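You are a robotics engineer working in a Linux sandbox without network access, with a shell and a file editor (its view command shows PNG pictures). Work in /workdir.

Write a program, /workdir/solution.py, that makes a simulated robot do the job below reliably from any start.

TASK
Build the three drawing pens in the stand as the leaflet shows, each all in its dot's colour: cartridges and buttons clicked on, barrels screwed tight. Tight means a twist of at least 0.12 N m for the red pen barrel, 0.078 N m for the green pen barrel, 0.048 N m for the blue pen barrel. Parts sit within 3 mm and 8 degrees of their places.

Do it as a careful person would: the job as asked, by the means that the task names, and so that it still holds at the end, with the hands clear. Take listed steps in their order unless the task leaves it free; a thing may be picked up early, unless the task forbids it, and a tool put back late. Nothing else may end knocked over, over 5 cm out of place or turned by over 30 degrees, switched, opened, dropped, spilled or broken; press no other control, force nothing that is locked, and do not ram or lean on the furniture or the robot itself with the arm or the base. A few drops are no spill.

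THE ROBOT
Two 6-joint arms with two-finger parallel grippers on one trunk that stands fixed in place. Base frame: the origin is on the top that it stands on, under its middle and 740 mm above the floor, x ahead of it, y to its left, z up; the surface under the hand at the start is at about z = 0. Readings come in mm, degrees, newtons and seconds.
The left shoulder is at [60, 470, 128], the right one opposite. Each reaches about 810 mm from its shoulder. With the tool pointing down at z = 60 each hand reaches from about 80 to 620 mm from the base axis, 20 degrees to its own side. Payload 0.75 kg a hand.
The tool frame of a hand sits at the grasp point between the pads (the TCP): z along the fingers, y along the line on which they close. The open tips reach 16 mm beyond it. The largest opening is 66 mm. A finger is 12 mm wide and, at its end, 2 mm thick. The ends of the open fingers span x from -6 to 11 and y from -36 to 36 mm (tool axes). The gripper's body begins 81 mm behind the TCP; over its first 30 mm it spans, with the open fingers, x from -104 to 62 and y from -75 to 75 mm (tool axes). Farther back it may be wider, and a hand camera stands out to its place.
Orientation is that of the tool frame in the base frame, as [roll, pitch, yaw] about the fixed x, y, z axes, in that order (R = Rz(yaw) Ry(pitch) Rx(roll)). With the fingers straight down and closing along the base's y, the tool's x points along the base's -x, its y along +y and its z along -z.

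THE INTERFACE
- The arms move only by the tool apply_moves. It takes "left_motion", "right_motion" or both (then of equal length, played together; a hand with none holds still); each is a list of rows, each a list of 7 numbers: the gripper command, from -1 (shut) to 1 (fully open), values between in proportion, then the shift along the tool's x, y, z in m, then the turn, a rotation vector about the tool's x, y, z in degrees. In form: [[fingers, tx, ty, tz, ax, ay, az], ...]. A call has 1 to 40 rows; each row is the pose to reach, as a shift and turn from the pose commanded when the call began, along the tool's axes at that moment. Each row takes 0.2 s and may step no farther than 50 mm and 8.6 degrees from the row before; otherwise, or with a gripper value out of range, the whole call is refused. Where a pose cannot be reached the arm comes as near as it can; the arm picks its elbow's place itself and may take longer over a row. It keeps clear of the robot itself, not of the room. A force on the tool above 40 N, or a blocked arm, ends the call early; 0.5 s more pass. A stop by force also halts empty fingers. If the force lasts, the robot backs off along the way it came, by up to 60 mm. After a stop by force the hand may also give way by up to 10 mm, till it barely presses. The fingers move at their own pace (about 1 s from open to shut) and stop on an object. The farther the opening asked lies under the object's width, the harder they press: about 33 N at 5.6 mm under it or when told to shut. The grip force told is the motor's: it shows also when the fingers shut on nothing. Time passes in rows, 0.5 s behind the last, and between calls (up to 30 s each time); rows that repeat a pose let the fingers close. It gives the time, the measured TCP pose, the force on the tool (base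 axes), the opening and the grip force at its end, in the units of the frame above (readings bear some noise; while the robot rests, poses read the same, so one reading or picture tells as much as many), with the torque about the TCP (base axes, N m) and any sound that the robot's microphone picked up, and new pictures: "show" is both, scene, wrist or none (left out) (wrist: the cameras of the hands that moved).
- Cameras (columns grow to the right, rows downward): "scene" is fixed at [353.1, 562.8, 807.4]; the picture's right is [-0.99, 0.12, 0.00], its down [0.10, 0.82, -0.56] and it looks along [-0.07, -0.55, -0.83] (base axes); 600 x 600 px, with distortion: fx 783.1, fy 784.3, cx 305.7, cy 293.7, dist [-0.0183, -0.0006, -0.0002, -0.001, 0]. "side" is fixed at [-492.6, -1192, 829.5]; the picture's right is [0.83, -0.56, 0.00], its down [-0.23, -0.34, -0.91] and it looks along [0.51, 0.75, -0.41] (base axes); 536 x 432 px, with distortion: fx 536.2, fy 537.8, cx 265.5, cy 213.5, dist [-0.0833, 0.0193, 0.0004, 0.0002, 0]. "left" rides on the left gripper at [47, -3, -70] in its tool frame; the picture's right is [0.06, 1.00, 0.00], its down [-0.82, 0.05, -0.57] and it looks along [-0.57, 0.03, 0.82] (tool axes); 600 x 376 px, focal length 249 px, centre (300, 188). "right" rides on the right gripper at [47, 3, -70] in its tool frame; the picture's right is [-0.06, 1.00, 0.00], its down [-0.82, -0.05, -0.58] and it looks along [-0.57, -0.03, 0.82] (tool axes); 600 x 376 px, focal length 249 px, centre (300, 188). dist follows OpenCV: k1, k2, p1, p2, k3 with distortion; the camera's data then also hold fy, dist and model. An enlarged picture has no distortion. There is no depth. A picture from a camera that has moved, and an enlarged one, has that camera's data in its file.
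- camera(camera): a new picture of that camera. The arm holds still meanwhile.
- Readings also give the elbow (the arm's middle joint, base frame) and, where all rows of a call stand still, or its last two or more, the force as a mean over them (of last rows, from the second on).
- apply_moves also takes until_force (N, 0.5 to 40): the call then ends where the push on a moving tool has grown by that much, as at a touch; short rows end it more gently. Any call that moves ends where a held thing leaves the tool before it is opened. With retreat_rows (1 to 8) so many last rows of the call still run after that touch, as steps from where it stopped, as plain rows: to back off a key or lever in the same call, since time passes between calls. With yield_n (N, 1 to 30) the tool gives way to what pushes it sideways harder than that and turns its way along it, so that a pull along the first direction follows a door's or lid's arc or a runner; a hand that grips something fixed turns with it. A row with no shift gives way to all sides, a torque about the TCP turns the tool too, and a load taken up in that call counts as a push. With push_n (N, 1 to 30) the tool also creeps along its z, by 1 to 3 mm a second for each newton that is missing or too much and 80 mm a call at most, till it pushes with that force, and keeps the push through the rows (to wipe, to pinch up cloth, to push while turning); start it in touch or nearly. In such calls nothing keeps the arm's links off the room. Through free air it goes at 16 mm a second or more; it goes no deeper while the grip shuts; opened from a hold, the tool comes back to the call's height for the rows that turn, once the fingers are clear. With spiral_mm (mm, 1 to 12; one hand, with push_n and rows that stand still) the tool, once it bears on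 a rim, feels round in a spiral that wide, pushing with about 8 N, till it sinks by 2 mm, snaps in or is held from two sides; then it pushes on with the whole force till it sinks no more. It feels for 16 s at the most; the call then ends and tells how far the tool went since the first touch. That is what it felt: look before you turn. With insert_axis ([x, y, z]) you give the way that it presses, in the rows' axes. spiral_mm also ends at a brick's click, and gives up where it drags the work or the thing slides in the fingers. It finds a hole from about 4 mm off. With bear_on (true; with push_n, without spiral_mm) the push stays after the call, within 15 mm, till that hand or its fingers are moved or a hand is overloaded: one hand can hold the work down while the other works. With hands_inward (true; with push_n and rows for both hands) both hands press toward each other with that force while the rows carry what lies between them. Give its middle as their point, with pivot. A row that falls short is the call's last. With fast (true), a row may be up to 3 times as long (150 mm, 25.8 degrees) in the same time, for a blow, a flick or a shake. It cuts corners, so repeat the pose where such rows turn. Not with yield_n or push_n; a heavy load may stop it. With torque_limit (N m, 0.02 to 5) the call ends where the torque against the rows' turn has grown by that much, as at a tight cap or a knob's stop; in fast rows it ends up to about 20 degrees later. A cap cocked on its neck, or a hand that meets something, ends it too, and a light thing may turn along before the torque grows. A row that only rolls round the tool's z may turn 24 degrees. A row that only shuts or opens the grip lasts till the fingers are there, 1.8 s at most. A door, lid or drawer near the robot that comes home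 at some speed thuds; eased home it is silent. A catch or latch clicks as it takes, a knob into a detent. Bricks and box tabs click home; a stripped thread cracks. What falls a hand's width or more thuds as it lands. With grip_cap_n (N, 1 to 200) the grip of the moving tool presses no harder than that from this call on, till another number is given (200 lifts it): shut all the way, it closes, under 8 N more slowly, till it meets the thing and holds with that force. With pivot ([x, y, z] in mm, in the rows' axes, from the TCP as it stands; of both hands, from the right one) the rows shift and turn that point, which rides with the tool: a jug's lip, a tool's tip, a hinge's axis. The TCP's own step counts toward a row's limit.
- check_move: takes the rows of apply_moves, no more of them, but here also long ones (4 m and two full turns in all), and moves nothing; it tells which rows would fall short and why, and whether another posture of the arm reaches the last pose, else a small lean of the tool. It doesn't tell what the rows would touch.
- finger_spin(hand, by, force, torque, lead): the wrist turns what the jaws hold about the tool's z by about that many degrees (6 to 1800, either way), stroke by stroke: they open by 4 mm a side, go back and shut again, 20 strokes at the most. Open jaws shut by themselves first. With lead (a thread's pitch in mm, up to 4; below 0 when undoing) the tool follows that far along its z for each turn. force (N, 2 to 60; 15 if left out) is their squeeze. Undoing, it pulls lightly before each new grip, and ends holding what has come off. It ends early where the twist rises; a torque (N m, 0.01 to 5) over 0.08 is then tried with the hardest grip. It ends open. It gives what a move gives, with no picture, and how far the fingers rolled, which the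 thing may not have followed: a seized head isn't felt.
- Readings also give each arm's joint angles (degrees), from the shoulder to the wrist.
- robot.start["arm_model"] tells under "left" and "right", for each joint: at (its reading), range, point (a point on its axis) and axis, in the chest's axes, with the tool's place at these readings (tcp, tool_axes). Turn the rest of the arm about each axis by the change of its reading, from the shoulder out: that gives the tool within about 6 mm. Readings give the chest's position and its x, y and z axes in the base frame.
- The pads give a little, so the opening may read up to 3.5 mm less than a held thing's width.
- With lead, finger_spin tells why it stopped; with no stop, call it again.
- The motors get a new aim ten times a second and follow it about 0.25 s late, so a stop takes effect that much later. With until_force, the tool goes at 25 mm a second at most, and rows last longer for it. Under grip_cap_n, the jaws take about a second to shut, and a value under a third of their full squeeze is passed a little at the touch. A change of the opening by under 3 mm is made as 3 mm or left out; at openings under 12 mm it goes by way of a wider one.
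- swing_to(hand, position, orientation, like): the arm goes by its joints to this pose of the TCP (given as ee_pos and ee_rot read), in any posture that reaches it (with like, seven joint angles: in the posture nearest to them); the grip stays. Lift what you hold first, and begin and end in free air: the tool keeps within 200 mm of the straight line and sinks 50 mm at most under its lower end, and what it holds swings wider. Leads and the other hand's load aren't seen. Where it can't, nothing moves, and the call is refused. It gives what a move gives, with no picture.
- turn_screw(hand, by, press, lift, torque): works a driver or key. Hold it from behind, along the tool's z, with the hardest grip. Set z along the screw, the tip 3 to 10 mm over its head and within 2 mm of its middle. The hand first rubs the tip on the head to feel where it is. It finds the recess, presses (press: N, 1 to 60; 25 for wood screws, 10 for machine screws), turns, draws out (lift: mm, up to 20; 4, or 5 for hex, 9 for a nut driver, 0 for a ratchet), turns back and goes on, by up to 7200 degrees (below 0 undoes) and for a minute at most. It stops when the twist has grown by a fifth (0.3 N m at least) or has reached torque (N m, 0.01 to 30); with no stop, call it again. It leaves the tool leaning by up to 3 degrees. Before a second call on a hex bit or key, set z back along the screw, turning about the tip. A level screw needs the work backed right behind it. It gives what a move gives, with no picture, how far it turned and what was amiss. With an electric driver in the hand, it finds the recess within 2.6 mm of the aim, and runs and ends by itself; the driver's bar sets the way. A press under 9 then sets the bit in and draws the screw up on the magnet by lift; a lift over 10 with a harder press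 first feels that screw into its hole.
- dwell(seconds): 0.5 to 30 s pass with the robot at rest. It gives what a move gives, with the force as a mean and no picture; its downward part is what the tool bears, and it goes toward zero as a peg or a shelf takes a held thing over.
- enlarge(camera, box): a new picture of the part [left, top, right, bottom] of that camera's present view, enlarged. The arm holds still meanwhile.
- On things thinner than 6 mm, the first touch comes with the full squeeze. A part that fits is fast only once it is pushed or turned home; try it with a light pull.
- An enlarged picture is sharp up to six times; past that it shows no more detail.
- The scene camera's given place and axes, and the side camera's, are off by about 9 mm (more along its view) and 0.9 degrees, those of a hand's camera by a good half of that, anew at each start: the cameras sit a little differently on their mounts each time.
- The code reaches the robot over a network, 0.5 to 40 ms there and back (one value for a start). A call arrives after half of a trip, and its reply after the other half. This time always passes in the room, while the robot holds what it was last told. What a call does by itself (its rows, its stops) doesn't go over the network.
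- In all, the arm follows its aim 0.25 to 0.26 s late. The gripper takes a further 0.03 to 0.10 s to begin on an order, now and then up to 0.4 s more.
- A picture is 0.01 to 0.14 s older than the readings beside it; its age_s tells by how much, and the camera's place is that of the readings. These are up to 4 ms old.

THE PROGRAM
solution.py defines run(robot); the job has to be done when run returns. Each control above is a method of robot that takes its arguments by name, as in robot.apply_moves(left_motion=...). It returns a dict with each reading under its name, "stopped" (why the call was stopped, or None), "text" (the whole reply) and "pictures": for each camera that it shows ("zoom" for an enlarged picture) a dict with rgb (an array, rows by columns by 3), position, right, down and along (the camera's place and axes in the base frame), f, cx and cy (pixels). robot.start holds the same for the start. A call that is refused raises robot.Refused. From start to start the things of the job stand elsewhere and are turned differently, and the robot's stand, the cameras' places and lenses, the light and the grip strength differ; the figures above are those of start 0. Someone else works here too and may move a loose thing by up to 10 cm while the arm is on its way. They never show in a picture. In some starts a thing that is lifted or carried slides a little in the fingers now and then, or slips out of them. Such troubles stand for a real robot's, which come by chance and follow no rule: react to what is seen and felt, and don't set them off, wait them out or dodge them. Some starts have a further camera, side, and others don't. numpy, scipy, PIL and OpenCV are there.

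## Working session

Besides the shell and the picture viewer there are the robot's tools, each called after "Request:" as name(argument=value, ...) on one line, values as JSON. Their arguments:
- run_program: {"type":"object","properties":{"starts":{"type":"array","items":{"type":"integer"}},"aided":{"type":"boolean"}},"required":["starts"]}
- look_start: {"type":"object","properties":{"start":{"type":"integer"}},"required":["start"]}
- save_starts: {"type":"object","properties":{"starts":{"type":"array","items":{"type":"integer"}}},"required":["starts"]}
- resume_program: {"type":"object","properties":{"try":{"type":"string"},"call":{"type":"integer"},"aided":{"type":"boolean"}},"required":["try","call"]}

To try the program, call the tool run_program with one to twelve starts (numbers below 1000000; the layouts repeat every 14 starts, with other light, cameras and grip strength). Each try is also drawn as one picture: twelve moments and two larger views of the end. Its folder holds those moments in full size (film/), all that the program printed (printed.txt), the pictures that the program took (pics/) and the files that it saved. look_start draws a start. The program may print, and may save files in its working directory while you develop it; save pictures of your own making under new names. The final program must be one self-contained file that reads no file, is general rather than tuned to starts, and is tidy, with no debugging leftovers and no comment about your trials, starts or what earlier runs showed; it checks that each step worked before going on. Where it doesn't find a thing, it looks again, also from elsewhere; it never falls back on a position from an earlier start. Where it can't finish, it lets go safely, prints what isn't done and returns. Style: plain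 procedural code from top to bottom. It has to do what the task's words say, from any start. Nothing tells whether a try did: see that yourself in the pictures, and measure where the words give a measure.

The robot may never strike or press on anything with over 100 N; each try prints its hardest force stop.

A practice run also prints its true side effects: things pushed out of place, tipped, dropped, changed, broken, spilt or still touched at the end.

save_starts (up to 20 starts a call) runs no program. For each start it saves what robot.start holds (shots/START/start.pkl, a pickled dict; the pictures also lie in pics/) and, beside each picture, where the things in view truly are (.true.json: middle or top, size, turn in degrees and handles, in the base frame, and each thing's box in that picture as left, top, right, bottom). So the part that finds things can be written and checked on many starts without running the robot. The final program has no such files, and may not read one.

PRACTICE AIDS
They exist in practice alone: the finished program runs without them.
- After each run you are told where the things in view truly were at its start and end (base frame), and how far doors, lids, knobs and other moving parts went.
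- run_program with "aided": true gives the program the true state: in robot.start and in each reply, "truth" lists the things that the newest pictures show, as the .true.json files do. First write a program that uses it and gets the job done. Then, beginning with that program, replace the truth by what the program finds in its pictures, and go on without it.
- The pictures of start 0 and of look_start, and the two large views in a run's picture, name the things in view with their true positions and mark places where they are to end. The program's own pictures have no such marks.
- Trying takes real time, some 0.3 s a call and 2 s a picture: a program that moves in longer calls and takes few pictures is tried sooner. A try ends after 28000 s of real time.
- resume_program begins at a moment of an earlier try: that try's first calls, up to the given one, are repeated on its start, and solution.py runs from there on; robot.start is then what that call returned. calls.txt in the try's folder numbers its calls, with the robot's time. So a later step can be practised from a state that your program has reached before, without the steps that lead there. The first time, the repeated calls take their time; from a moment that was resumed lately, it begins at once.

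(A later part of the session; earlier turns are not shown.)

```bash
cd /workdir && ls && wc -l src/*.py && cat build.sh && cat src/a_base.py
```

```text
__pycache__
build.sh
cams.pkl
exp
kin.py
lib.py
mont.py
off.py
pics
runs
shots
solution.py
src
src_old
start0
t1.py
t10.py
t11.py
t12.py
t13.py
t14.py
t15.py
t16.py
t17.py
t18.py
t2.py
t3.py
t4.py
t5.py
t6.py
t7.py
t8.py
t9.py
v
vis0.py
vs.pkl
  381 src/a_base.py
  337 src/b_calib.py
  290 src/c_parts.py
  119 src/e_plan.py
 1127 total
#!/bin/bash
cd /workdir; if [ -z "$1" ]; then cat src/*.py > solution.py; else cat src/*.py exp/hooks.py "$@" > solution.py; fi; python3 -m py_compile solution.py
"""Builds three drawing pens in their stand: nib units, cartridges, barrels, end buttons.

Lengths are in mm and angles in degrees. Poses are 4 x 4 matrices in the stand's frame, whose origin
lies on the table under the stand's middle, with the row of sockets along y. A part's own z runs
from its lower end to its upper end as it is built in.
"""
import itertools
from types import SimpleNamespace as Record

import cv2
import numpy as np
from numpy.linalg import inv, norm
from scipy.optimize import least_squares
from scipy.spatial.transform import Rotation

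COLOURS = ("red", "green", "blue")

# The stand and the board that it is set into.
STAND_TOP, BOARD_TOP, BOARD_BACK = 48.0, 12.0, 155.0
ROWS, SOCKET_X, DOT_X = (60.0, 0.0, -60.0), 8.0, -18.0
RACK_HOLES = [(50, side * y, 16.0) for side in (1, -1) for y in (170, 225, 280)]
FIXTURES = (  # middle x, middle y, half depth, half width, top
    (0, 0, 40, 95, STAND_TOP),
    (50, 225, 15, 75, 30.0), (-50, 225, 15, 75, 38.0), (50, -225, 15, 75, 34.0),
    *((x, y, 12, 12, 20.0) for x in (-35, 35) for y in (-90, 90)),
    *((-50, y, 4, 4, 16.0) for y in (-170, -225, -280)),
    (0, 0, BOARD_BACK, 340, BOARD_TOP),
    (0, 0, 2000, 2000, 0.0))

# The arms.
JOINT_LOW = np.array([-100, -60, 21, -150, 13, -166])
JOINT_HIGH = np.array([100, 66, 165, 150, 121, 166])
PARK = np.array([0.0, -15, 95, 0, 95, 0])
FULL_OPENING = 66.0
FINGER_TIP = np.array([8.4, 0.0, 16.0])
PAD_X = 3.2

job = Record()


class Setback(Exception):
    """A step did not work out; it may be tried again."""


# ---------------------------------------------------------------- poses

def frame(shift=(0, 0, 0), turn=(0, 0, 0)):
    pose = np.eye(4)
    pose[:3, :3] = cv2.Rodrigues(np.radians(np.asarray(turn, float)))[0]
    pose[:3, 3] = shift
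    return pose


def nudge(six):
    return frame(six[:3], six[3:])


def six_of(pose):
    return np.r_[pose[:3, 3], Rotation.from_matrix(pose[:3, :3]).as_rotvec(degrees=True)]


def spin(angle):
    return frame(turn=(0, 0, angle))


def pitch(angle):
    return frame(turn=(0, angle, 0))


def raised(pose, height):
    return frame((0, 0, height)) @ pose


def carry(pose, points):
    return np.asarray(points, float) @ pose[:3, :3].T + pose[:3, 3]


def unit(vectors):
    return vectors / (norm(vectors, axis=-1, keepdims=True) + 1e-12)


def angle_between(a, b):
    return np.degrees(np.arccos(np.clip(unit(a) @ unit(b), -1, 1)))


def bearing(vector):
    return np.degrees(np.arctan2(vector[1], vector[0]))


# ---------------------------------------------------------------- kinematics

def make_arm(side):
    """The arm's measures from the robot's own model, with the left arm's joints unmirrored."""
    start = job.robot.start
    model = start["arm_model"][side]
    points = np.array(model["point"])
    upper = points[3] - points[1]
    forward = np.cross(model["axis"][1], (0, 0, 1))
    mirror = np.sign(model["axis"][0][2])
    arm = Record(side=side, shoulder=points[1] + start["chest position"], upper=norm(upper),
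                 fore=norm(points[5] - points[3]), hand=norm(model["tcp"] - points[5]),
                 bend=np.degrees(np.arctan2(upper @ forward, upper[2])) - model["at"][1],
                 sign=np.array([mirror, 1, 1, mirror, 1, mirror]),
                 errors=np.zeros(18), base=np.eye(4), sightings=[], tips=None,
                 grip=FULL_OPENING, held=None)
    read_arm(arm, start)
    arm.aim = arm.q.copy()
    arm.given_mount = inv(motor_pose(arm, arm.q)) @ given_pose(start["pictures"][side])
    arm.mount = arm.given_mount
    return arm


def given_pose(picture):
    pose = frame(picture["position"])
    axes = np.c_[picture["right"], picture["down"], picture["along"]]
    pose[:3, :3] = Rotation.from_matrix(axes).as_matrix()
    return pose


def links(arm, q):
    """Elbow, wrist and tool pose in the robot's base frame."""
    swing = frame(arm.shoulder, (0, 0, q[0]))
    lean, slope = np.radians(q[1] + arm.bend), np.radians(q[1] + q[2])
    elbow = arm.upper * np.array([np.sin(lean), 0, np.cos(lean)])
    wrist = elbow + arm.fore * np.array([np.sin(slope), 0, np.cos(slope)])
    tool = swing @ frame(wrist, (0, q[1] + q[2], 0)) @ spin(q[3]) @ pitch(q[4])
    return carry(swing, elbow), carry(swing, wrist), tool @ frame((0, 0, arm.hand), (0, 0, q[5]))


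def motor_pose(arm, q):
    return links(arm, q)[2]


def motor_joints(arm, pose):
    wrist = pose[:3, 3] - arm.hand * pose[:3, 2] - arm.shoulder
    span = norm(wrist)
    cosine = (span ** 2 - arm.upper ** 2 - arm.fore ** 2) / (2 * arm.upper * arm.fore)
    fold = np.arccos(np.clip(cosine, -1, 1))
    lean = np.arctan2(norm(wrist[:2]), wrist[2]) - np.arctan2(arm.fore * np.sin(fold),
                                                              arm.upper + arm.fore * np.cos(fold))
    q = [bearing(wrist), np.degrees(lean) - arm.bend, np.degrees(fold) + arm.bend]
    rest = (spin(q[0]) @ pitch(q[1] + q[2]))[:3, :3].T @ pose[:3, :3]
    return np.array(q + [bearing(rest[:2, 2]), np.degrees(np.arccos(np.clip(rest[2, 2], -1, 1))),
                         bearing((-rest[2, 0], rest[2, 1]))])


def tool_pose(arm, q=None):
    """Where the tool truly is at these joint readings."""
    return arm.base @ motor_pose(arm, (arm.q if q is None else q) + arm.errors[:6])


def joints_for(arm, pose, margin=0.0):
    """The joint readings that truly bring the tool to the pose, or None if it is out of reach."""
    q = motor_joints(arm, inv(arm.base) @ pose) - arm.errors[:6]
    return q if np.all((q > JOINT_LOW + margin) & (q < JOINT_HIGH - margin)) else None


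def read_arm(arm, reply):
    pose = frame(reply[arm.side + "_ee_pos"])
    pose[:3, :3] = Rotation.from_euler("xyz", reply[arm.side + "_ee_rot"], degrees=True).as_matrix()
    q = np.delete(reply[arm.side + "_joint angles"], 2) * arm.sign
    finer = motor_joints(arm, pose)
    arm.q = finer if np.abs(finer - q).max() < 1.0 else q
    arm.opening = reply[arm.side + "_opening"]
    arm.twist = reply[arm.side + "_moment"][2]


def take_readings(reply):
    for arm in job.arms:
        read_arm(arm, reply)


def other_arm(arm):
    return job.arms[1] if arm is job.arms[0] else job.arms[0]


# ---------------------------------------------------------------- clearance

def hand_balls():
    """Balls (x, y, z, radius) that cover one shut finger, and those that cover the rest of the hand."""
    finger = []
    for z, radius in ((15.2, 1.2), (12, 2), (8, 2.5), (3, 3), (-3, 3.8), (-11, 5), (-20, 6.5), (-32, 8.5), (-46, 11)):
        edge = 5.2 + 0.39 * (16 - z) - radius
        finger += [(PAD_X + x, radius, z, radius) for x in np.linspace(-edge, edge, 4)]
    finger += [(PAD_X + x, 12, -63, 12) for x in (-11, 11)]
    body = [(x, y, -87, 13) for x in (-26, -7, 13) for y in np.linspace(-63, 63, 9)]
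    body += [(35, 0, -85, 8), (50, 0, -82, 12), (-50, 0, -117, 16), (-14, 0, -115, 34)]
    body += [(x, y, z, 20) for x, z in ((-88, -104), (-76, -116)) for y in (-10, 10)]
    body += [(0, 0, z, 40) for z in (-145, -175, -205)]
    return np.array(finger, float), np.array(body, float)


FINGER_BALLS, BODY_BALLS = hand_balls()


def arm_balls(arm, q, opening, load=None):
    """Balls over the fingers, the hand, the forearm and the load (a part and its pose in the tool)."""
    elbow, wrist, tool = links(arm, q + arm.errors[:6])
    finger = FINGER_BALLS + (0, opening / 2, 0, 0)
    balls = [finger, finger * (1, -1, 1, 1), BODY_BALLS]
    if load is not None:
        shape, in_tool = load[0].shape, load[1]
        heights = np.linspace(shape.low + 3, shape.high - 3, 8)
        balls.append(np.c_[carry(in_tool, np.outer(heights, (0, 0, 1))), np.full(8, shape.radius)])
    balls = np.vstack(balls)
    forearm = carry(arm.base, np.linspace(elbow, wrist, 7)[:-1])
    return np.vstack([np.c_[carry(arm.base @ tool, balls[:, :3]), balls[:, 3]], np.c_[forearm, np.full(6, 36)]])


def leaflet_box():
    return frame((BOARD_BACK + 3, 0, 0), (0, 26, 0)) @ frame((50, 0, 155)), (50, 265, 155)


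def boxes_round(shape, pose):
    return [(pose @ frame((0, 0, (low + high) / 2)), (radius, radius, (high - low) / 2))
            for low, high, radius in shape.bounds]


def stack(boxes):
    return np.array([inv(pose) for pose, _ in boxes]), np.array([half for _, half in boxes], float)


def obstacles(without=()):
    """Boxes round the fixtures, the leaflet behind the board and every part that is not held."""
    boxes = [(frame((x, y, top - 100)), (dx, dy, 100)) for x, y, dx, dy, top in FIXTURES] + [leaflet_box()]
    for part in job.parts.values():
        if part.pose is not None and not any(part is other for other in without):
            boxes += boxes_round(part.shape, part.pose)
    return stack(boxes)


def gaps(balls, boxes):
    """Each ball's distance from the nearest box."""
    into, half = boxes
    local = balls[:, :3] @ into[:, :3, :3].transpose(0, 2, 1) + into[:, None, :3, 3]
    outside = np.maximum(np.abs(local) - half[:, None], 0)
    return np.sqrt((outside ** 2).sum(2).min(0)) - balls[:, 3]


def gap_between(balls, others):
    balls, others = balls[::2], others[::2]
    apart = norm(balls[:, None, :3] - others[None, :, :3], axis=2)
    return (apart - balls[:, 3:] - others[:, 3]).min()


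def floor_at(point):
    return max(top for x, y, dx, dy, top in FIXTURES if abs(point[0] - x) <= dx and abs(point[1] - y) <= dy)


# ---------------------------------------------------------------- motion

def slack(q):
    """How far each joint's aim has to lead before friction lets the joint follow."""
    return np.array([0.08, np.clip(0.58 + 0.01 * q[1], 0.5, 1.1), 0.5, 0.2, 0.3, 0.2])


def row(arm, step):
    return [2 * arm.grip / FULL_OPENING - 1, *(step[:3] / 1000).tolist(), *step[3:].tolist()]


def send(arm, aims, rest=0, **options):
    """Plays joint aims as rows of the tool, and keeps track of the aim that was last given."""
    aims = list(aims) + [aims[-1]] * rest
    reply = None
    for first in range(0, len(aims), 40):
        chunk = aims[first:first + 40]
        origin = inv(motor_pose(arm, arm.aim))
        steps = [six_of(origin @ motor_pose(arm, aim)) for aim in chunk]
        reply = job.robot.apply_moves(**{arm.side + "_motion": [row(arm, step) for step in steps]}, **options)
        take_readings(reply)
        arm.aim = arm.q.copy() if reply["stopped"] else chunk[-1].copy()
        if reply["stopped"]:
            break
    return reply


def check_hold(arm):
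    if arm.held is not None and arm.opening < arm.held[0].shape.radius:
        raise Setback(f"the {arm.held[0].name} left the fingers")


def in_steps(arm, start, goal, stride, turn=7.0):
    """Joint values from start to goal, so close that the tool steps no farther than stride."""
    samples = [motor_pose(arm, q) for q in np.linspace(start, goal, 7)]
    steps = np.array([six_of(inv(a) @ b) for a, b in zip(samples, samples[1:])])
    count = 6 * max(norm(steps[:, :3], axis=1).max() / stride, norm(steps[:, 3:], axis=1).max() / turn,
                    np.abs(goal - start).max() / 60)
    return list(np.linspace(start, goal, int(count) + 2)[1:])


def follow(arm, path, stride=35.0, rest=0, touching=False, **options):
    """Takes the joints through the path, each aim leading by the joint's slack."""
    aims, here, aim = [], arm.q, arm.aim
    for q in path:
        lead = np.where(np.abs(q - here) > 0.04, np.sign(q - here) * slack(q), aim - here)
        taken_up = here + lead
        if norm(six_of(inv(motor_pose(arm, aim)) @ motor_pose(arm, taken_up))[:3]) > 45 - stride:
            aims += in_steps(arm, aim, taken_up, 35)
        aims += in_steps(arm, taken_up, q + lead, stride, 6.0)
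        here, aim = q, q + lead
    reply = send(arm, aims, rest, **options)
    if not touching:
        arm.aim = arm.q + np.clip(arm.aim - arm.q, -1.2 * slack(arm.q) - 0.1, 1.2 * slack(arm.q) + 0.1)
    check_hold(arm)
    if reply["stopped"] and not touching:
        raise Setback(f"the {arm.side} arm was stopped: {reply['stopped']}")
    return reply


def line_to(arm, goal, start=None, spacing=12.0):
    """Joint values along a straight line of the tool, or None where it is out of reach."""
    start = tool_pose(arm) if start is None else start
    whole = six_of(inv(start) @ goal)
    count = int(max(norm(whole[:3]) / spacing, norm(whole[3:]) / 5)) + 1
    path = [joints_for(arm, start @ nudge(whole * (i + 1) / count), -3.0) for i in range(count)]
    return None if any(q is None for q in path) else path


def slide(arm, goal, stride=12.0, **options):
    path = line_to(arm, goal)
    if path is None:
        raise Setback(f"the {arm.side} arm cannot follow a straight line there")
    return follow(arm, path, stride, **options)


def settle(arm, goal, point=(0, 0, 10), within=0.6, height=1.0, tries=7):
    """Corrects the tool's pose until a point that rides with it is where the goal puts it."""
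    for _ in range(tries):
        now = tool_pose(arm)
        miss = carry(goal, point) - carry(now, point)
        if norm(miss[:2]) < within and abs(miss[2]) < height and norm(six_of(inv(now) @ goal)[3:]) < 1.0:
            return True
        slide(arm, goal)
    return False


def travel(arm, goal, margin=20.0):
    """Goes to joint values through free air, in an arch that is as high as the things below need."""
    if goal is None:
        raise Setback(f"the {arm.side} arm does not reach there")
    boxes = obstacles()
    other = other_arm(arm)
    fellow = arm_balls(other, other.q, other.opening, other.held)
    opening = max(arm.grip, arm.opening)

    def room(q):
        balls = arm_balls(arm, q, opening, arm.held)
        return min(gaps(balls, boxes).min(), gap_between(balls, fellow) - 15)

    start = arm.q
    shares = np.linspace(0, 1, int(np.abs((goal - start) * (3, 3, 3, 1, 1, 0.6)).max() / 6) + 3)
    needed = np.minimum(margin, np.minimum(room(start) + 150 * shares, room(goal) + 150 * (1 - shares)) - 3)
    best = None
    for arch, turn_first in itertools.product((0, 5, 10, 16, 24, 34), (0, 1, -1)):
        ahead = np.outer(turn_first * shares * (1 - shares), (0, 0, 0, 1, 1, 1))
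        path = start + (shares[:, None] + ahead) * (goal - start)
        path[:, 1] -= arch * np.sin(np.pi * shares) ** 0.6
        spare = min(room(q) - least for q, least in zip(path[1:-1], needed[1:-1]))
        if best is None or spare > best[0]:
            best = spare, path
        if spare >= 0:
            break
    if best[0] < -margin / 2:
        raise Setback(f"the {arm.side} arm has no free way")
    follow(arm, list(best[1][1:]), 30.0)
    if np.abs(arm.q - goal).max() > 1.5:
        follow(arm, [goal])
    if np.abs(arm.q - goal).max() > 4:
        raise Setback(f"the {arm.side} arm fell short")


def set_grip(arm, opening):
    arm.grip = opening
    return send(arm, [arm.aim], rest=1)


def park(arm):
    if np.abs(arm.q - PARK).max() > 5:
        travel(arm, PARK)
```

```bash
cd /workdir && cat src/b_calib.py
```

```text
# ---------------------------------------------------------------- pictures

def make_view(picture, pose, hands=None):
    """A picture with its camera's pose, the doubt about that pose, and the hands that may be in its way."""
    return Record(rgb=picture["rgb"], f=picture["f"], centre=np.array([picture["cx"], picture["cy"]]),
                  size=np.array(picture["rgb"].shape[1::-1]), pose=pose, doubt=0.5, hands=hands, layers={})


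def project(view, points, pose=None):
    pose = view.pose if pose is None else pose
    local = (np.asarray(points, float) - pose[:3, 3]) @ pose[:3, :3]
    return view.centre + view.f * local[..., :2] / np.maximum(local[..., 2:], 5.0)


def on_level(view, pixels, height):
    """Where the rays through the pixels meet a level plane."""
    flat = (np.asarray(pixels, float) - view.centre) / view.f
    rays = np.concatenate([flat, np.ones_like(flat[..., :1])], -1) @ view.pose[:3, :3].T
    return view.pose[:3, 3] + rays * (height - view.pose[2, 3]) / np.minimum(rays[..., 2:], -0.02)


def in_picture(view, pixels, border=3):
    return np.all((pixels > border) & (pixels < view.size - border), axis=-1)


def sample(image, pixels):
    pixels = np.asarray(pixels, np.float32) - 0.5
    return cv2.remap(image, pixels[..., 0], pixels[..., 1], cv2.INTER_LINEAR, borderMode=cv2.BORDER_REPLICATE)


def blobs(view, colour):
    """The pixels of each patch of the colour, whatever its shade, the largest patch first."""
    r, g, b = cv2.split(cv2.GaussianBlur(view.rgb.astype(np.float32), (0, 0), 0.7))
    lead = {"red": 0.8 * (r - 1.9 * np.maximum(g, b)), "green": 1.1 * (g - np.maximum(r, b)),
            "blue": 1.3 * (b - np.maximum(r, g))}[colour]
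    count, labels, stats, _ = cv2.connectedComponentsWithStats((lead / (r + g + b + 25) > 0.11).astype(np.uint8))
    patches = [np.argwhere(labels == i)[:, ::-1] + 0.5 for i in range(1, count) if stats[i, 4] >= 14]
    return sorted(patches, key=len, reverse=True)


def contrast(view, skin):
    """A picture that is higher on a black, pale or coloured skin than on what lies round it."""
    if skin not in view.layers:
        rgb = cv2.GaussianBlur(view.rgb.astype(np.float32), (0, 0), 0.8)
        r, g, b = cv2.split(rgb)
        if skin == "black":
            view.layers[skin] = -0.2 * np.log(rgb.max(2) + 12)
        elif skin == "pale":
            view.layers[skin] = 0.25 * np.log(rgb.min(2) + 12)
        else:
            lead = {"red": np.minimum(r - g, r - 2 * g + b), "green": 1.3 * (g - np.maximum(r, b)),
                    "blue": 1.3 * (b - np.maximum(r, g))}[skin]
            view.layers[skin] = np.clip(lead / (r + g + b + 25), 0, 0.3)
    return view.layers[skin]


def steps_across(image, pixels, normals, width):
    """The steepest rise of the image along each normal: how far off it is, and the values either side."""
    offsets = np.arange(-width - 1.5, width + 1.51, 0.25)
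    lines = pixels[:, None] + offsets[:, None] * normals[:, None]
    aside = normals[:, None, ::-1] * (1, -1)
    profile = sum(sample(image, lines + k * aside) for k in (-1, 0, 1)) / 3
    rise = profile[:, 8:] - profile[:, :-8]
    peak = np.clip(rise.argmax(1), 2, rise.shape[1] - 3)
    rows = np.arange(len(peak))
    before, top, after = rise[rows, peak - 2], rise[rows, peak], rise[rows, peak + 2]
    found = offsets[peak + 4] + 0.5 * np.clip((before - after) / (2 * (before - 2 * top + after) - 1e-6), -1, 1)
    low, high = profile[rows, peak - 2], profile[rows, peak + 10]
    return found, low, np.where((top >= before) & (top >= after), high, low)


def box_planes(boxes):
    """Each box as six planes (normal, distance) that it lies behind."""
    into, half = boxes
    return np.concatenate([np.concatenate([side * into[:, :3, :3], (half - side * into[:, :3, 3])[..., None]], 2)
                           for side in (1, -1)], 1)


def hand_planes(tool, opening):
    """The two tapering fingers and the gripper's body, each as six planes."""
    fingers = [[(0, -side, 0, -opening / 2), (0, side, 0.32, opening / 2 + 8.2), (1, 0, 0.39, 15.3),
                (-1, 0, 0.39, 8.9), (0, 0, 1, 16.8), (0, 0, -1, 62)] for side in (1, -1)]
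    planes = np.vstack([fingers, box_planes(stack([(frame((-21, 0, -141)), (83, 75, 60))]))])
    normals = planes[..., :3] @ tool[:3, :3].T
    return np.concatenate([normals, planes[..., 3:] + normals @ tool[:3, 3:]], 2)


def blocked(eye, points, solids):
    """Which of the points are hidden from the eye by a solid."""
    room = solids[..., 3] - solids[..., :3] @ eye
    rate = np.moveaxis(solids[..., :3] @ (points - eye).T, 2, 0) + 1e-9
    crossing = room / rate
    enter = np.where(rate < 0, crossing, 0).max(2)
    leave = np.where(rate > 0, crossing, np.inf).min(2)
    return (enter < np.minimum(leave, 0.996)).any(1)


def snap(*arms):
    """Pictures of the hands' cameras at rest."""
    reply = job.robot.apply_moves(**{arm.side + "_motion": [row(arm, np.zeros(6))] for arm in arms}, show="wrist")
    take_readings(reply)
    hands = np.vstack([hand_planes(tool_pose(arm), arm.opening) for arm in job.arms])
    return [make_view(reply["pictures"][arm.side], tool_pose(arm) @ arm.mount, hands) for arm in arms]


def zoom(camera, view, points, border=8.0):
    """An enlarged picture round the points, from the camera that took the view."""
    pixels = project(view, points)
    shape = view.size / view.size[0]
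    pad = border * view.f / norm(np.mean(points, axis=0) - view.pose[:3, 3])
    width = np.clip(((np.ptp(pixels, axis=0) + 2 * pad) / shape).max(), view.size[0] / 6, view.size[0] * 0.9)
    corner = np.clip((pixels.min(0) + pixels.max(0) - width * shape) / 2, 0, view.size - width * shape)
    box = [int(value) for value in (*corner, *(corner + width * shape))]
    return make_view(job.robot.enlarge(camera=camera, box=box)["pictures"]["zoom"], view.pose, view.hands)


# ---------------------------------------------------------------- the stand as a gauge

def stand_edges():
    """Points on the edges of the stand's top, dots and sockets, each with its way toward the white."""
    edges = []
    for y in ROWS:
        for angle in range(0, 360, 15):
            out = spin(angle)[:3, 0]
            edges.append((np.array([DOT_X, y, STAND_TOP]) + 7.95 * out, out))
        for angle, aside in itertools.product(range(30, 390, 60), (-2.5, 0, 2.5)):
            edges.append((carry(frame((SOCKET_X, y, STAND_TOP), (0, 0, angle)), (7.75, aside, 0)), spin(angle)[:3, 0]))
    for side in (1, -1):
        edges += [((40 * side, y, STAND_TOP), (-side, 0, 0)) for y in range(-90, 91, 5)]
        edges += [((x, 95 * side, STAND_TOP), (0, -side, 0)) for x in range(-35, 36, 5)]
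    return np.array(edges, float).transpose(1, 0, 2)


STAND_POINTS, STAND_WAYS = stand_edges()
DOTS = np.array([(DOT_X, y, STAND_TOP) for y in ROWS])


def fit_stand(view, guess, spread, widths):
    """The camera's pose from the stand's edges: the pose, its information matrix, and how many edges agree."""
    white = (view.rgb.min(2).astype(np.float32) / 255) ** 2.2
    along = np.cross(STAND_WAYS, (0, 0, 1))
    change = np.zeros(6)
    for width in widths:
        pose = guess @ nudge(change)
        pixels = project(view, STAND_POINTS, pose)
        normals = unit(project(view, STAND_POINTS + 0.1 * along, pose) - pixels)[:, ::-1] * (1, -1)
        normals *= np.sign(((project(view, STAND_POINTS + 0.1 * STAND_WAYS, pose) - pixels) * normals).sum(1))[:, None]
        found, low, high = steps_across(white, pixels, normals, width)
        seen = in_picture(view, pixels) & (high - low > 0.16 * (high + low) + 0.004)
        if seen.sum() < 25:
            return guess, None, 0
        targets = (pixels + found[:, None] * normals)[seen]

        def misses(six):
            return ((project(view, STAND_POINTS[seen], guess @ nudge(six)) - targets) * normals[seen]).sum(1)

        change, information = robust_fit(misses, change, spread, max(0.35, width / 6))
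    return guess @ nudge(change), information, int((np.abs(misses(change)) < 0.5).sum())


def robust_fit(misses, start, spread, scale):
    """Gauss-Newton that discounts outliers and holds the values near zero within their spread."""
    values = np.array(start, float)
    slopes = np.array([(misses(values + 0.01 * step) - misses(values)) / 0.01 for step in np.eye(len(values))]).T
    for _ in range(8):
        miss = misses(values)
        weights = 1 / (1 + (miss / scale) ** 2) ** 1.5 / (2 * scale) ** 2
        information = slopes.T @ (slopes * weights[:, None])
        values -= np.linalg.solve(information + np.diag(1 / spread ** 2),
                                  slopes.T @ (weights * miss) + values / spread ** 2)
    return values, information


def dot_rows(view):
    """Rows of three patches, one of each colour, that are spaced and sized like the stand's dots."""
    patches = []
    for colour in COLOURS:
        spots = [on_level(view, blob, STAND_TOP) for blob in blobs(view, colour)]
        patches.append([(colour, spot.mean(0)) for spot in spots
                        if np.all(np.abs(spot[:, :2].std(0) - 4) < 2)])
    for trio in itertools.product(*patches):
        for a, b, c in itertools.permutations(trio):
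            if abs(norm(a[1] - c[1]) - 120) < 22 and norm(b[1] - (a[1] + c[1]) / 2) < 7:
                yield (a[0], b[0], c[0]), np.array([a[1], b[1], c[1]])


def sight_stand(view, zoomed=1.0):
    """The camera's pose in the stand's frame from a picture whose own pose may be far off."""
    best = Record(count=0)
    for order, dots in dot_rows(view):
        stand = frame(dots[1], (0, 0, bearing(dots[0] - dots[2]) - 90)) @ frame(-DOTS[1])
        guess, pixels = inv(stand) @ view.pose, project(view, dots)
        spread = np.array([15, 15, 15, 3, 3, 3.0])
        guess = guess @ nudge(least_squares(
            lambda six: np.r_[(project(view, DOTS, guess @ nudge(six)) - pixels).ravel(), six / spread], np.zeros(6)).x)
        pose, information, count = fit_stand(view, guess, spread, np.array([8, 5, 3, 2, 2]) * zoomed)
        if count > best.count:
            best = Record(count=count, pose=pose, information=information, order=order, stand=stand)
    return best if best.count >= 120 else None


def add_sighting(arm, pose, information):
    """Takes a measured pose of the hand's camera into the arm's calibration."""
    doubt = inv(information + np.eye(6) * 1e-3) + np.diag(np.array([0.25, 0.25, 0.25, 0.07, 0.07, 0.07]) ** 2)
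    arm.sightings.append((arm.q.copy(), inv(pose), np.linalg.cholesky(inv(doubt)).T))
    del arm.sightings[7:-9]
    calibrate(arm)


def apply_errors(arm, errors):
    """Errors are the six joint offsets, the shift and turn of the arm's foot, and those of its camera."""
    arm.errors = errors
    arm.base = inv(job.stand) @ frame(arm.shoulder) @ nudge(errors[6:12]) @ frame(-arm.shoulder)
    arm.mount = arm.given_mount @ nudge(errors[12:])


def calibrate(arm):
    spread = np.array([1, 1, 1, 2.5, 2.5, 2.5, 14, 14, 4, 0.6, 0.6, 1.5, 6, 6, 6, 0.5, 0.5, 0.5])

    def misses(errors):
        apply_errors(arm, errors)
        parts = [weight @ six_of(seen @ tool_pose(arm, q) @ arm.mount) for q, seen, weight in arm.sightings]
        if arm.tips is not None:
            view, pixels, points = arm.tips
            parts.append((project(view, points, arm.mount) - pixels).ravel() / 0.4)
        return np.concatenate(parts + [errors / spread])

    apply_errors(arm, least_squares(misses, arm.errors, loss="soft_l1", f_scale=2.0, x_scale=spread, max_nfev=8).x)


def find_finger_tips(arm, views):
    """The open fingers are what stays dark in all of the hand's pictures; their tips place the camera."""
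    bright = np.max([view.rgb.mean(2) for view in views], axis=0).astype(np.float32)
    bright = cv2.resize(bright, None, fx=4, fy=4, interpolation=cv2.INTER_CUBIC)
    points = np.array([FINGER_TIP + (0, side * (arm.opening / 2 + 1.8) + 0.4 * arm.sign[0], 0) for side in (-1, 1)])
    pixels = []
    for expected in project(views[0], points, arm.mount):
        left, top = (4 * (expected - 28)).astype(int)
        window = bright[top:top + 224, left:left + 224]
        dark = window < (np.percentile(window, 8) + np.median(window[:40])) / 2
        labels = cv2.connectedComponents(dark.astype(np.uint8))[1]
        if not dark[-1].any():
            return
        finger = np.argwhere(labels == np.bincount(labels[-1][dark[-1]]).argmax())[:, ::-1]
        end = finger[finger[:, 1] < finger[:, 1].min() + 8]
        pixels.append(((end[:, 0].min() + end[:, 0].max() + 1) / 2 + left, end[:, 1].mean() - 4 + top))
    arm.tips = views[0], np.array(pixels) / 4, points
    calibrate(arm)


def gauge(arm, view):
    """Places a picture of the hand's camera by the stand, where enough of that shows."""
    spread = np.array([1.5, 1.5, 1.5, 0.4, 0.4, 0.4])
    pose, information, count = fit_stand(view, view.pose, spread, (4, 2.5, 2))
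    if count >= 70:
        add_sighting(arm, pose, information)
        view.pose = pose


def look_at(points, *arms):
    """Enlarged pictures of the points, one from each of the hands."""
    views = snap(*arms)
    closes = [zoom(arm.side, view, points) for arm, view in zip(arms, views)]
    for arm, view, close in zip(arms, views, closes):
        gauge(arm, view)
        close.pose = view.pose
    return closes


# ---------------------------------------------------------------- places to look from

def viewpoints(arm, point, distance, margin=25.0):
    """Joint values from which the hand's camera sees the point past the fingers, with the way that it looks."""
    ray = arm.mount[:3, :3] @ unit(np.array([0, -0.36, 1]))
    ahead = frame(-arm.mount[:3, 3] - distance * ray)
    out = bearing(point - carry(arm.base, arm.shoulder))
    boxes = obstacles()
    found = []
    for swing, tilt, roll in itertools.product((0, -35, 35, -70, 70), (-20, 0, 15, 30, 45, 60), range(-150, 151, 30)):
        pose = frame(point, (0, 0, out + swing)) @ pitch(180 - tilt) @ spin(roll) @ ahead
        q = joints_for(arm, pose, 4.0)
        if q is not None and abs(q[3]) < 100 and gaps(arm_balls(arm, q, arm.grip), boxes).min() > margin:
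            found.append((q, pose[:3, :3] @ ray))
    return found


def effort(arm, q):
    return np.abs((q - arm.q) * (2, 2, 2, 1, 1, 1)).max() / 100


def find_stand():
    """Finds the stand in the fixed cameras, or else with the hands from high above the table."""
    def cameras():
        for name in set(job.robot.start["pictures"]) & {"scene"}:
            rows, columns = job.robot.start["pictures"][name]["rgb"].shape[:2]
            picture = job.robot.enlarge(camera=name, box=[2, 2, columns - 2, rows - 2])["pictures"]["zoom"]
            yield make_view(picture, given_pose(picture))
        for swing, arm in itertools.product((45, 25, 65), job.arms):
            follow(arm, [np.array([swing * arm.sign[0], -20, 85, 0, 105, 0])])
            yield snap(arm)[0]
            follow(arm, [PARK])

    for view in cameras():
        sighting = sight_stand(view)
        if sighting is not None:
            job.stand, job.order = sighting.stand, sighting.order
            for arm in job.arms:
                apply_errors(arm, np.zeros(18))
            return
    raise Setback("the stand is not to be seen")


def learn_arm(arm):
    """Looks at the stand from very different postures to learn where the hand truly is."""
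    views, visited = [], []
    for distance in (300, 230, 190, 230, 170, 260, 170, 200, 200, 200, 200):
        if len(arm.sightings) >= 7:
            break
        options = [q for q, way in viewpoints(arm, np.array([0, 0, STAND_TOP]), distance, 45.0)
                   if way[2] < -0.6 and tool_pose(arm, q)[2, 3] > 125]
        if not options:
            continue
        goal = max(options, key=lambda q: min([norm((q - seen) * (2, 1, 1, 1, 1, 0.45)) for seen in visited],
                                              default=0) - 12 * effort(arm, q))
        visited.append(goal)
        travel(arm, goal, 45.0)
        view = snap(arm)[0]
        views.append(view)
        sighting = sight_stand(view)
        if sighting is not None:
            view.pose = sighting.pose
            add_sighting(arm, sighting.pose, sighting.information)
    if len(arm.sightings) < 4:
        raise Setback(f"the {arm.side} hand's camera does not make out the stand")
    find_finger_tips(arm, views)
```

```bash
cd /workdir && cat src/c_parts.py
```

```text
# ---------------------------------------------------------------- the parts

def piece(skin, *rings, corners=24):
    """A convex piece of a part, from the (z, radius) of its rings."""
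    turns = np.radians(90 + np.arange(corners) * 360 / corners)
    points = np.vstack([np.c_[radius * np.cos(turns), radius * np.sin(turns), np.full(corners, z)]
                        for z, radius in rings])
    return Record(skin=skin, points=points, middle=(rings[0][0] + rings[-1][0]) / 2)


# seat:    the height of the part's origin once it is built in
# lead_in: how far above its seat the part is clear of what it goes on
# entry:   how far above its seat it can land on a rim; sink: how much lower it has to be to count as entered
# tilts, heights: the hand's tilts and the heights on the part at which it is held to be built in
NIB = Record(kind="nib unit", low=-20.0, high=35.0, middle=11.0, radius=8.7, rest=7.5,
             seat=39.0, lead_in=29.0, entry=9.0, sink=1.4, push=9,
             tilts=(45, 50), heights=(16.5,), spare_heights=(11.0, 6.0, 16.0),
             bounds=((-20, 0, 4.5), (0, 22, 8.2), (22, 35, 4.5)),
             pieces=(piece("colour", (0, 7.3), (1.5, 8.66), (22, 8.66), corners=6),
                     piece("black", (-14, 1.5), (-5.5, 4.7), (0, 5.2)), piece("black", (22, 4.8), (28, 4.8)),
                     piece("black", (28, 2.3), (34, 2.3), (35, 1.5))))
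CARTRIDGE = Record(kind="cartridge", low=0.0, high=48.0, middle=28.0, radius=4.5, rest=4.5,
                   seat=67.0, lead_in=7.0, entry=7.0, sink=1.6, push=21,
                   tilts=(0, 15, 30, 45, 50, -15, -30, -60), heights=(34.0,), spare_heights=(24.0, 34.0, 14.0),
                   bounds=((0, 48, 4.5),),
                   pieces=(piece("colour", (8, 4.4), (46, 4.4), (48, 2.8)), piece("pale", (0, 4.4), (8, 4.4))))
BARREL = Record(kind="barrel", low=0.0, high=78.0, middle=38.0, radius=7.0, rest=7.0,
                seat=61.0, lead_in=54.0, entry=54.0, sink=2.5, push=0,
                tilts=(0, 15, 30, 45, 50, -15, -30, -60), heights=(56.0,), spare_heights=(39.0, 25.0, 53.0),
                bounds=((0, 78, 7.0),),
                pieces=(piece("colour", (4, 7.0), (72, 7.0)), piece("pale", (0, 7.0), (4, 7.0)),
                        piece("black", (72, 4.3), (76.7, 4.3), (78, 3.0))))
BUTTON = Record(kind="button", low=0.0, high=15.0, middle=7.5, radius=7.0, rest=7.0,
                seat=133.0, lead_in=6.0, entry=6.0, sink=2.0, push=15,
                tilts=(0, 15, 30, 45, 50, -15, -30, -60), heights=(9.5, 12.0), spare_heights=(7.5, 11.0),
                bounds=((0, 15, 7.0),),
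                pieces=(piece("colour", (0, 7.1), (13.5, 7.1), (15, 5.9)), piece("black", (-0.1, 4.5))))
SHAPES = (NIB, CARTRIDGE, BARREL, BUTTON)

# How far a part may be from where it is expected: along, then about its own x, y and z.
STANDING = np.array([5, 5, 0.7, 0.7, 0.7, 0.01])
LYING = np.array([0.7, 5, 5, 20, 2, 0.01])
LEANING = np.array([5, 5, 5, 15, 15, 15])


def lying(shape, middle, heading):
    """The pose of a part that lies on its side, with its upper end toward the heading."""
    place = (middle[0], middle[1], floor_at(middle) + shape.rest)
    return frame(place, (0, 0, heading)) @ pitch(90) @ frame((0, 0, -shape.middle))


def is_lying(pose):
    return abs(pose[2, 2]) < 0.8


def flipped(shape, pose):
    return pose @ frame((0, 0, shape.middle)) @ pitch(180) @ frame((0, 0, -shape.middle))


def middle_of(shape, pose):
    return carry(pose, (0, 0, shape.middle))


def corners_of(shape, pose):
    return carry(pose, np.vstack([body.points[::3] for body in shape.pieces]))


def seat_of(part):
    return frame((SOCKET_X, ROWS[job.order.index(part.colour)], part.shape.seat), (0, 0, 30))


def part_below(part):
    stage = [shape.kind for shape in SHAPES].index(part.shape.kind)
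    return job.parts[part.colour, SHAPES[stage - 1].kind] if stage else None


def missing():
    held = [arm.held[0] for arm in job.arms if arm.held is not None]
    return [part for part in job.parts.values() if part.pose is None and not any(part is load for load in held)]


# ---------------------------------------------------------------- fitting a part to pictures

def outline(shape, pose, view):
    """For each piece, points a millimetre apart on its outline, and their normals into the piece."""
    eye = carry(inv(pose), view.pose[:3, 3])
    step = view.f / norm(eye - (0, 0, shape.middle))
    hulls = []
    for body in shape.pieces:
        pixels = project(view, carry(pose, body.points))
        order = cv2.convexHull(pixels.astype(np.float32), returnPoints=False).ravel()
        sides = pixels[np.roll(order, -1)] - pixels[order]
        hulls.append(Record(body=body, order=order, pixels=pixels[order], lengths=norm(sides, axis=1),
                            inward=unit(sides)[:, ::-1] * (-1, 1)))
    for hull in hulls:
        run = np.r_[0, np.cumsum(hull.lengths)]
        places = np.arange(step / 2, run[-1], step)
        side = np.searchsorted(run, places) - 1
        share = ((places - run[side]) / hull.lengths[side])[:, None]
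        corners = hull.body.points[hull.order]
        points = corners[side] * (1 - share) + np.roll(corners, -1, axis=0)[side] * share
        pixels = project(view, carry(pose, points))
        free = np.ones(len(points), bool)
        for other in hulls:
            inside = ((pixels[:, None] - other.pixels) * other.inward).sum(2).min(1) > -0.3 * step
            beyond = (eye[2] - points[:, 2]) * (other.body.middle - hull.body.middle) > 0
            free &= ~(inside & beyond)
        yield hull.body.skin, points[free], hull.inward[side][free]


def find_edges(part, pose, view, solids, shift, width):
    """The picture's edges within width of the part's outline, and how much of that outline is in sight."""
    scale = view.f / norm(middle_of(part.shape, pose) - view.pose[:3, 3])
    found, in_sight = [np.zeros((0, 8))], 0
    for skin, points, normals in outline(part.shape, pose, view):
        placed = carry(pose, points)
        pixels = project(view, placed) + shift * scale
        shown = in_picture(view, pixels) & ~blocked(view.pose[:3, 3], placed, solids)
        if shown.any():
            points, pixels, normals = points[shown], pixels[shown], normals[shown]
            image = contrast(view, part.colour if skin == "colour" else skin)
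            offsets, low, high = steps_across(image, pixels, normals, max(width * scale, 2.0))
            found.append(np.c_[points, pixels + offsets[:, None] * normals, normals, offsets][high - low > 0.06])
            in_sight += len(points)
    found = np.vstack(found)
    return Record(points=found[:, :3], pixels=found[:, 3:5], normals=found[:, 5:7], scale=scale, in_sight=in_sight,
                  agreeing=int((np.abs(found[:, 7]) < 0.4 * scale + 0.4).sum()))


def fit_part(part, views, guess, spread, pivot=None, widths=(4.0, 2.5, 1.5, 1.0)):
    """Moves the part about a point on its axis until its outline lies on the pictures' edges."""
    loads = [box for arm in job.arms if arm.held is not None and arm.held[0] is not part
             for box in boxes_round(arm.held[0].shape, tool_pose(arm) @ arm.held[1])]
    solids = box_planes(obstacles([other for other in job.parts.values() if other.colour == part.colour]))
    solids = np.vstack([solids, box_planes(stack(loads))]) if loads else solids
    about = frame((0, 0, part.shape.middle if pivot is None else pivot))
    spread = np.r_[spread, np.repeat([view.doubt for view in views], 2)]

    def placed(values):
        return guess @ about @ nudge(values[:6]) @ inv(about)

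    def edges_at(values, width):
        return [find_edges(part, placed(values), view, np.vstack([solids, view.hands]), shift, width)
                for view, shift in zip(views, values[6:].reshape(-1, 2))]

    def misses(values):
        pose = placed(values)
        return np.concatenate([(((project(view, carry(pose, edge.points)) - edge.pixels) / edge.scale + shift)
                                * edge.normals).sum(1)
                               for view, edge, shift in zip(views, edges, values[6:].reshape(-1, 2))])

    change = np.zeros(len(spread))
    for reach in widths:
        edges = edges_at(change, reach)
        change = robust_fit(misses, change, spread, max(0.2, reach / 4))[0]
    edges = edges_at(change, 0.8)
    agreeing, in_sight = sum(edge.agreeing for edge in edges), sum(edge.in_sight for edge in edges)
    return Record(part=part, pose=placed(change), score=agreeing - 0.7 * (in_sight - agreeing),
                  share=agreeing / (in_sight + 4))


def best_fit(fits):
    return max(fits, key=lambda fit: fit.score, default=Record(score=0, share=0))


def fit_resting(views, guesses):
    """The best of the guesses (part, pose) for a part that stands, lies or leans somewhere."""
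    def refit(part, pose, **options):
        return fit_part(part, views, pose, LYING if is_lying(pose) else STANDING, **options)

    rough = sorted((refit(*guess, widths=(5.0, 3.0)) for guess in guesses), key=lambda fit: -fit.score)[:4]
    fits = [refit(fit.part, pose) for fit in rough for pose in (fit.pose, flipped(fit.part.shape, fit.pose))
            if pose is fit.pose or is_lying(pose) or fit.part.shape is BUTTON]
    firm = best_fit(fits)
    if firm.share > 0.85:
        return firm
    leaning = best_fit(fit_part(fit.part, views, fit.pose, LEANING, widths=(4.0, 3.0, 2.0, 1.0)) for fit in fits)
    return leaning if leaning.share > firm.share + 0.15 and leaning.score > firm.score else firm


# ---------------------------------------------------------------- finding the parts

def guesses_for(part, view, blob):
    """Poses of the part that would show as this patch of colour."""
    shape, centre = part.shape, blob.mean(0)
    poses = []
    for level in {top for *_, top in FIXTURES}:
        upright, flat = on_level(view, centre, level + shape.middle), on_level(view, blob, level + shape.rest)
        if floor_at(upright) == level and shape is not NIB:
            poses.append(frame(upright - (0, 0, shape.middle)))
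        if floor_at(flat.mean(0)) == level:
            longest = bearing(np.linalg.eigh(np.cov(flat[:, :2].T))[1][:, 1])
            turns = range(0, 180, 30) if shape is NIB or shape is BUTTON else (0,)
            poses += [lying(shape, flat.mean(0), longest + turn) for turn in turns]
    places = [frame(hole) for hole in RACK_HOLES if shape is CARTRIDGE or shape is BARREL]
    places += [raised(seat_of(part), rise) for rise in (0, 4, 8) if part.begun]
    for pose in places:
        middle = middle_of(shape, pose)
        if norm(on_level(view, centre, middle[2]) - middle) < 30:
            poses.append(pose)
    return [(part, pose) for pose in poses]


def unexplained(view, colour, blob):
    """What is left of a patch without the dots and the parts whose places are known."""
    known = [corners_of(part.shape, part.pose) for part in job.parts.values()
             if part.colour == colour and part.pose is not None]
    known.append(piece(colour, (0, 9.0)).points + DOTS[job.order.index(colour)])
    mask = np.zeros(view.rgb.shape[:2], np.uint8)
    for points in known:
        cv2.fillConvexPoly(mask, cv2.convexHull(project(view, points).astype(np.int32)), 1)
    columns, rows = blob.astype(int).T
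    return blob[cv2.dilate(mask, np.ones((7, 7), np.uint8))[rows, columns] == 0]


def spot_parts(arm):
    """Takes a close look at each patch of colour in the hand's view that may be a missing part."""
    view = snap(arm)[0]
    gauge(arm, view)
    eye, leaflet = view.pose[:3, 3], box_planes(stack([leaflet_box()]))
    for colour in COLOURS:
        for blob in blobs(view, colour):
            wanted = [part for part in missing() if part.colour == colour]
            blob = unexplained(view, colour, blob)
            if not wanted or len(blob) < 14 or not in_picture(view, blob).all():
                continue
            spots = on_level(view, blob, BOARD_TOP + 7)
            spot = spots.mean(0)
            if norm(spot - eye) > 480 or np.ptp(spots, axis=0).max() > 170 or blocked(eye, spot[None], leaflet)[0]:
                continue
            close = zoom(arm.side, view, spots, 22.0)
            fit = fit_resting([close], [guess for part in wanted for guess in guesses_for(part, view, blob)])
            if fit.share > 0.6 and fit.score > 15:
                fit.part.pose = fit.pose
    return view


def lookouts(spots):
    """Postures from which a hand looks down on the table, each with the spots that it sees well from there."""
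    found, solids = [], box_planes(obstacles())
    for arm, x, y in itertools.product(job.arms, (-90, 70), (-280, -100, 100, 280)):
        steep = [q for q, way in viewpoints(arm, np.array([x, y, BOARD_TOP]), 290, 70.0) if way[2] < -0.8]
        for q in steep[::len(steep) // 20 + 1]:
            tool = tool_pose(arm, q)
            local = carry(inv(tool @ arm.mount), spots)
            eye = carry(tool, arm.mount[:3, 3])
            seen = np.all(np.abs(local[:, :2]) < local[:, 2:] * (1.05, 0.62), axis=1)
            seen &= (norm(local, axis=1) < 420) & (unit(spots - eye)[:, 2] < -0.65)
            seen[seen] = ~blocked(eye, spots[seen], np.vstack([solids, hand_planes(tool, FULL_OPENING - 12)]))
            found.append(Record(arm=arm, q=q, seen=seen))
    return found


def search():
    """Looks over the table from place to place, first round where a part was lost, until none is missing."""
    spots = np.array([(x, y, floor_at((x, y)) + 10) for x in range(-250, 160, 25) for y in range(-450, 451, 25)])
    weights = np.where(spots[:, 2] > BOARD_TOP, 1.0, 0.2)
    for part in missing():
        if part.last_seen is not None:
            weights += 12 * np.exp(-norm(spots[:, :2] - part.last_seen[:2], axis=1) / 70)
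    options = lookouts(spots)
    for _ in range(14):
        if not missing():
            return
        best = max(options, key=lambda o: weights[o.seen].sum() * (1 - 0.1 * effort(o.arm, o.q)))
        options = [o for o in options if o.arm is not best.arm or np.abs(o.q - best.q).max() > 12]
        weights[best.seen] *= 0.2
        park(other_arm(best.arm))
        best.arm.grip = FULL_OPENING
        travel(best.arm, best.q, 45.0)
        spot_parts(best.arm)


def lose(part, pose):
    part.last_seen, part.pose = middle_of(part.shape, pose), None


def look_again(arm, part):
    """Measures a resting part from close by; if it has gone, looks round for it."""
    views = look_at(corners_of(part.shape, part.pose), arm)
    fit = fit_resting(views, [(part, part.pose)])
    if fit.share > 0.5 and fit.score > 8:
        part.pose = fit.pose
        return
    lose(part, part.pose)
    spot_parts(arm)
    if part.pose is None:
        raise Setback(f"the {part.name} is not where it was")
```

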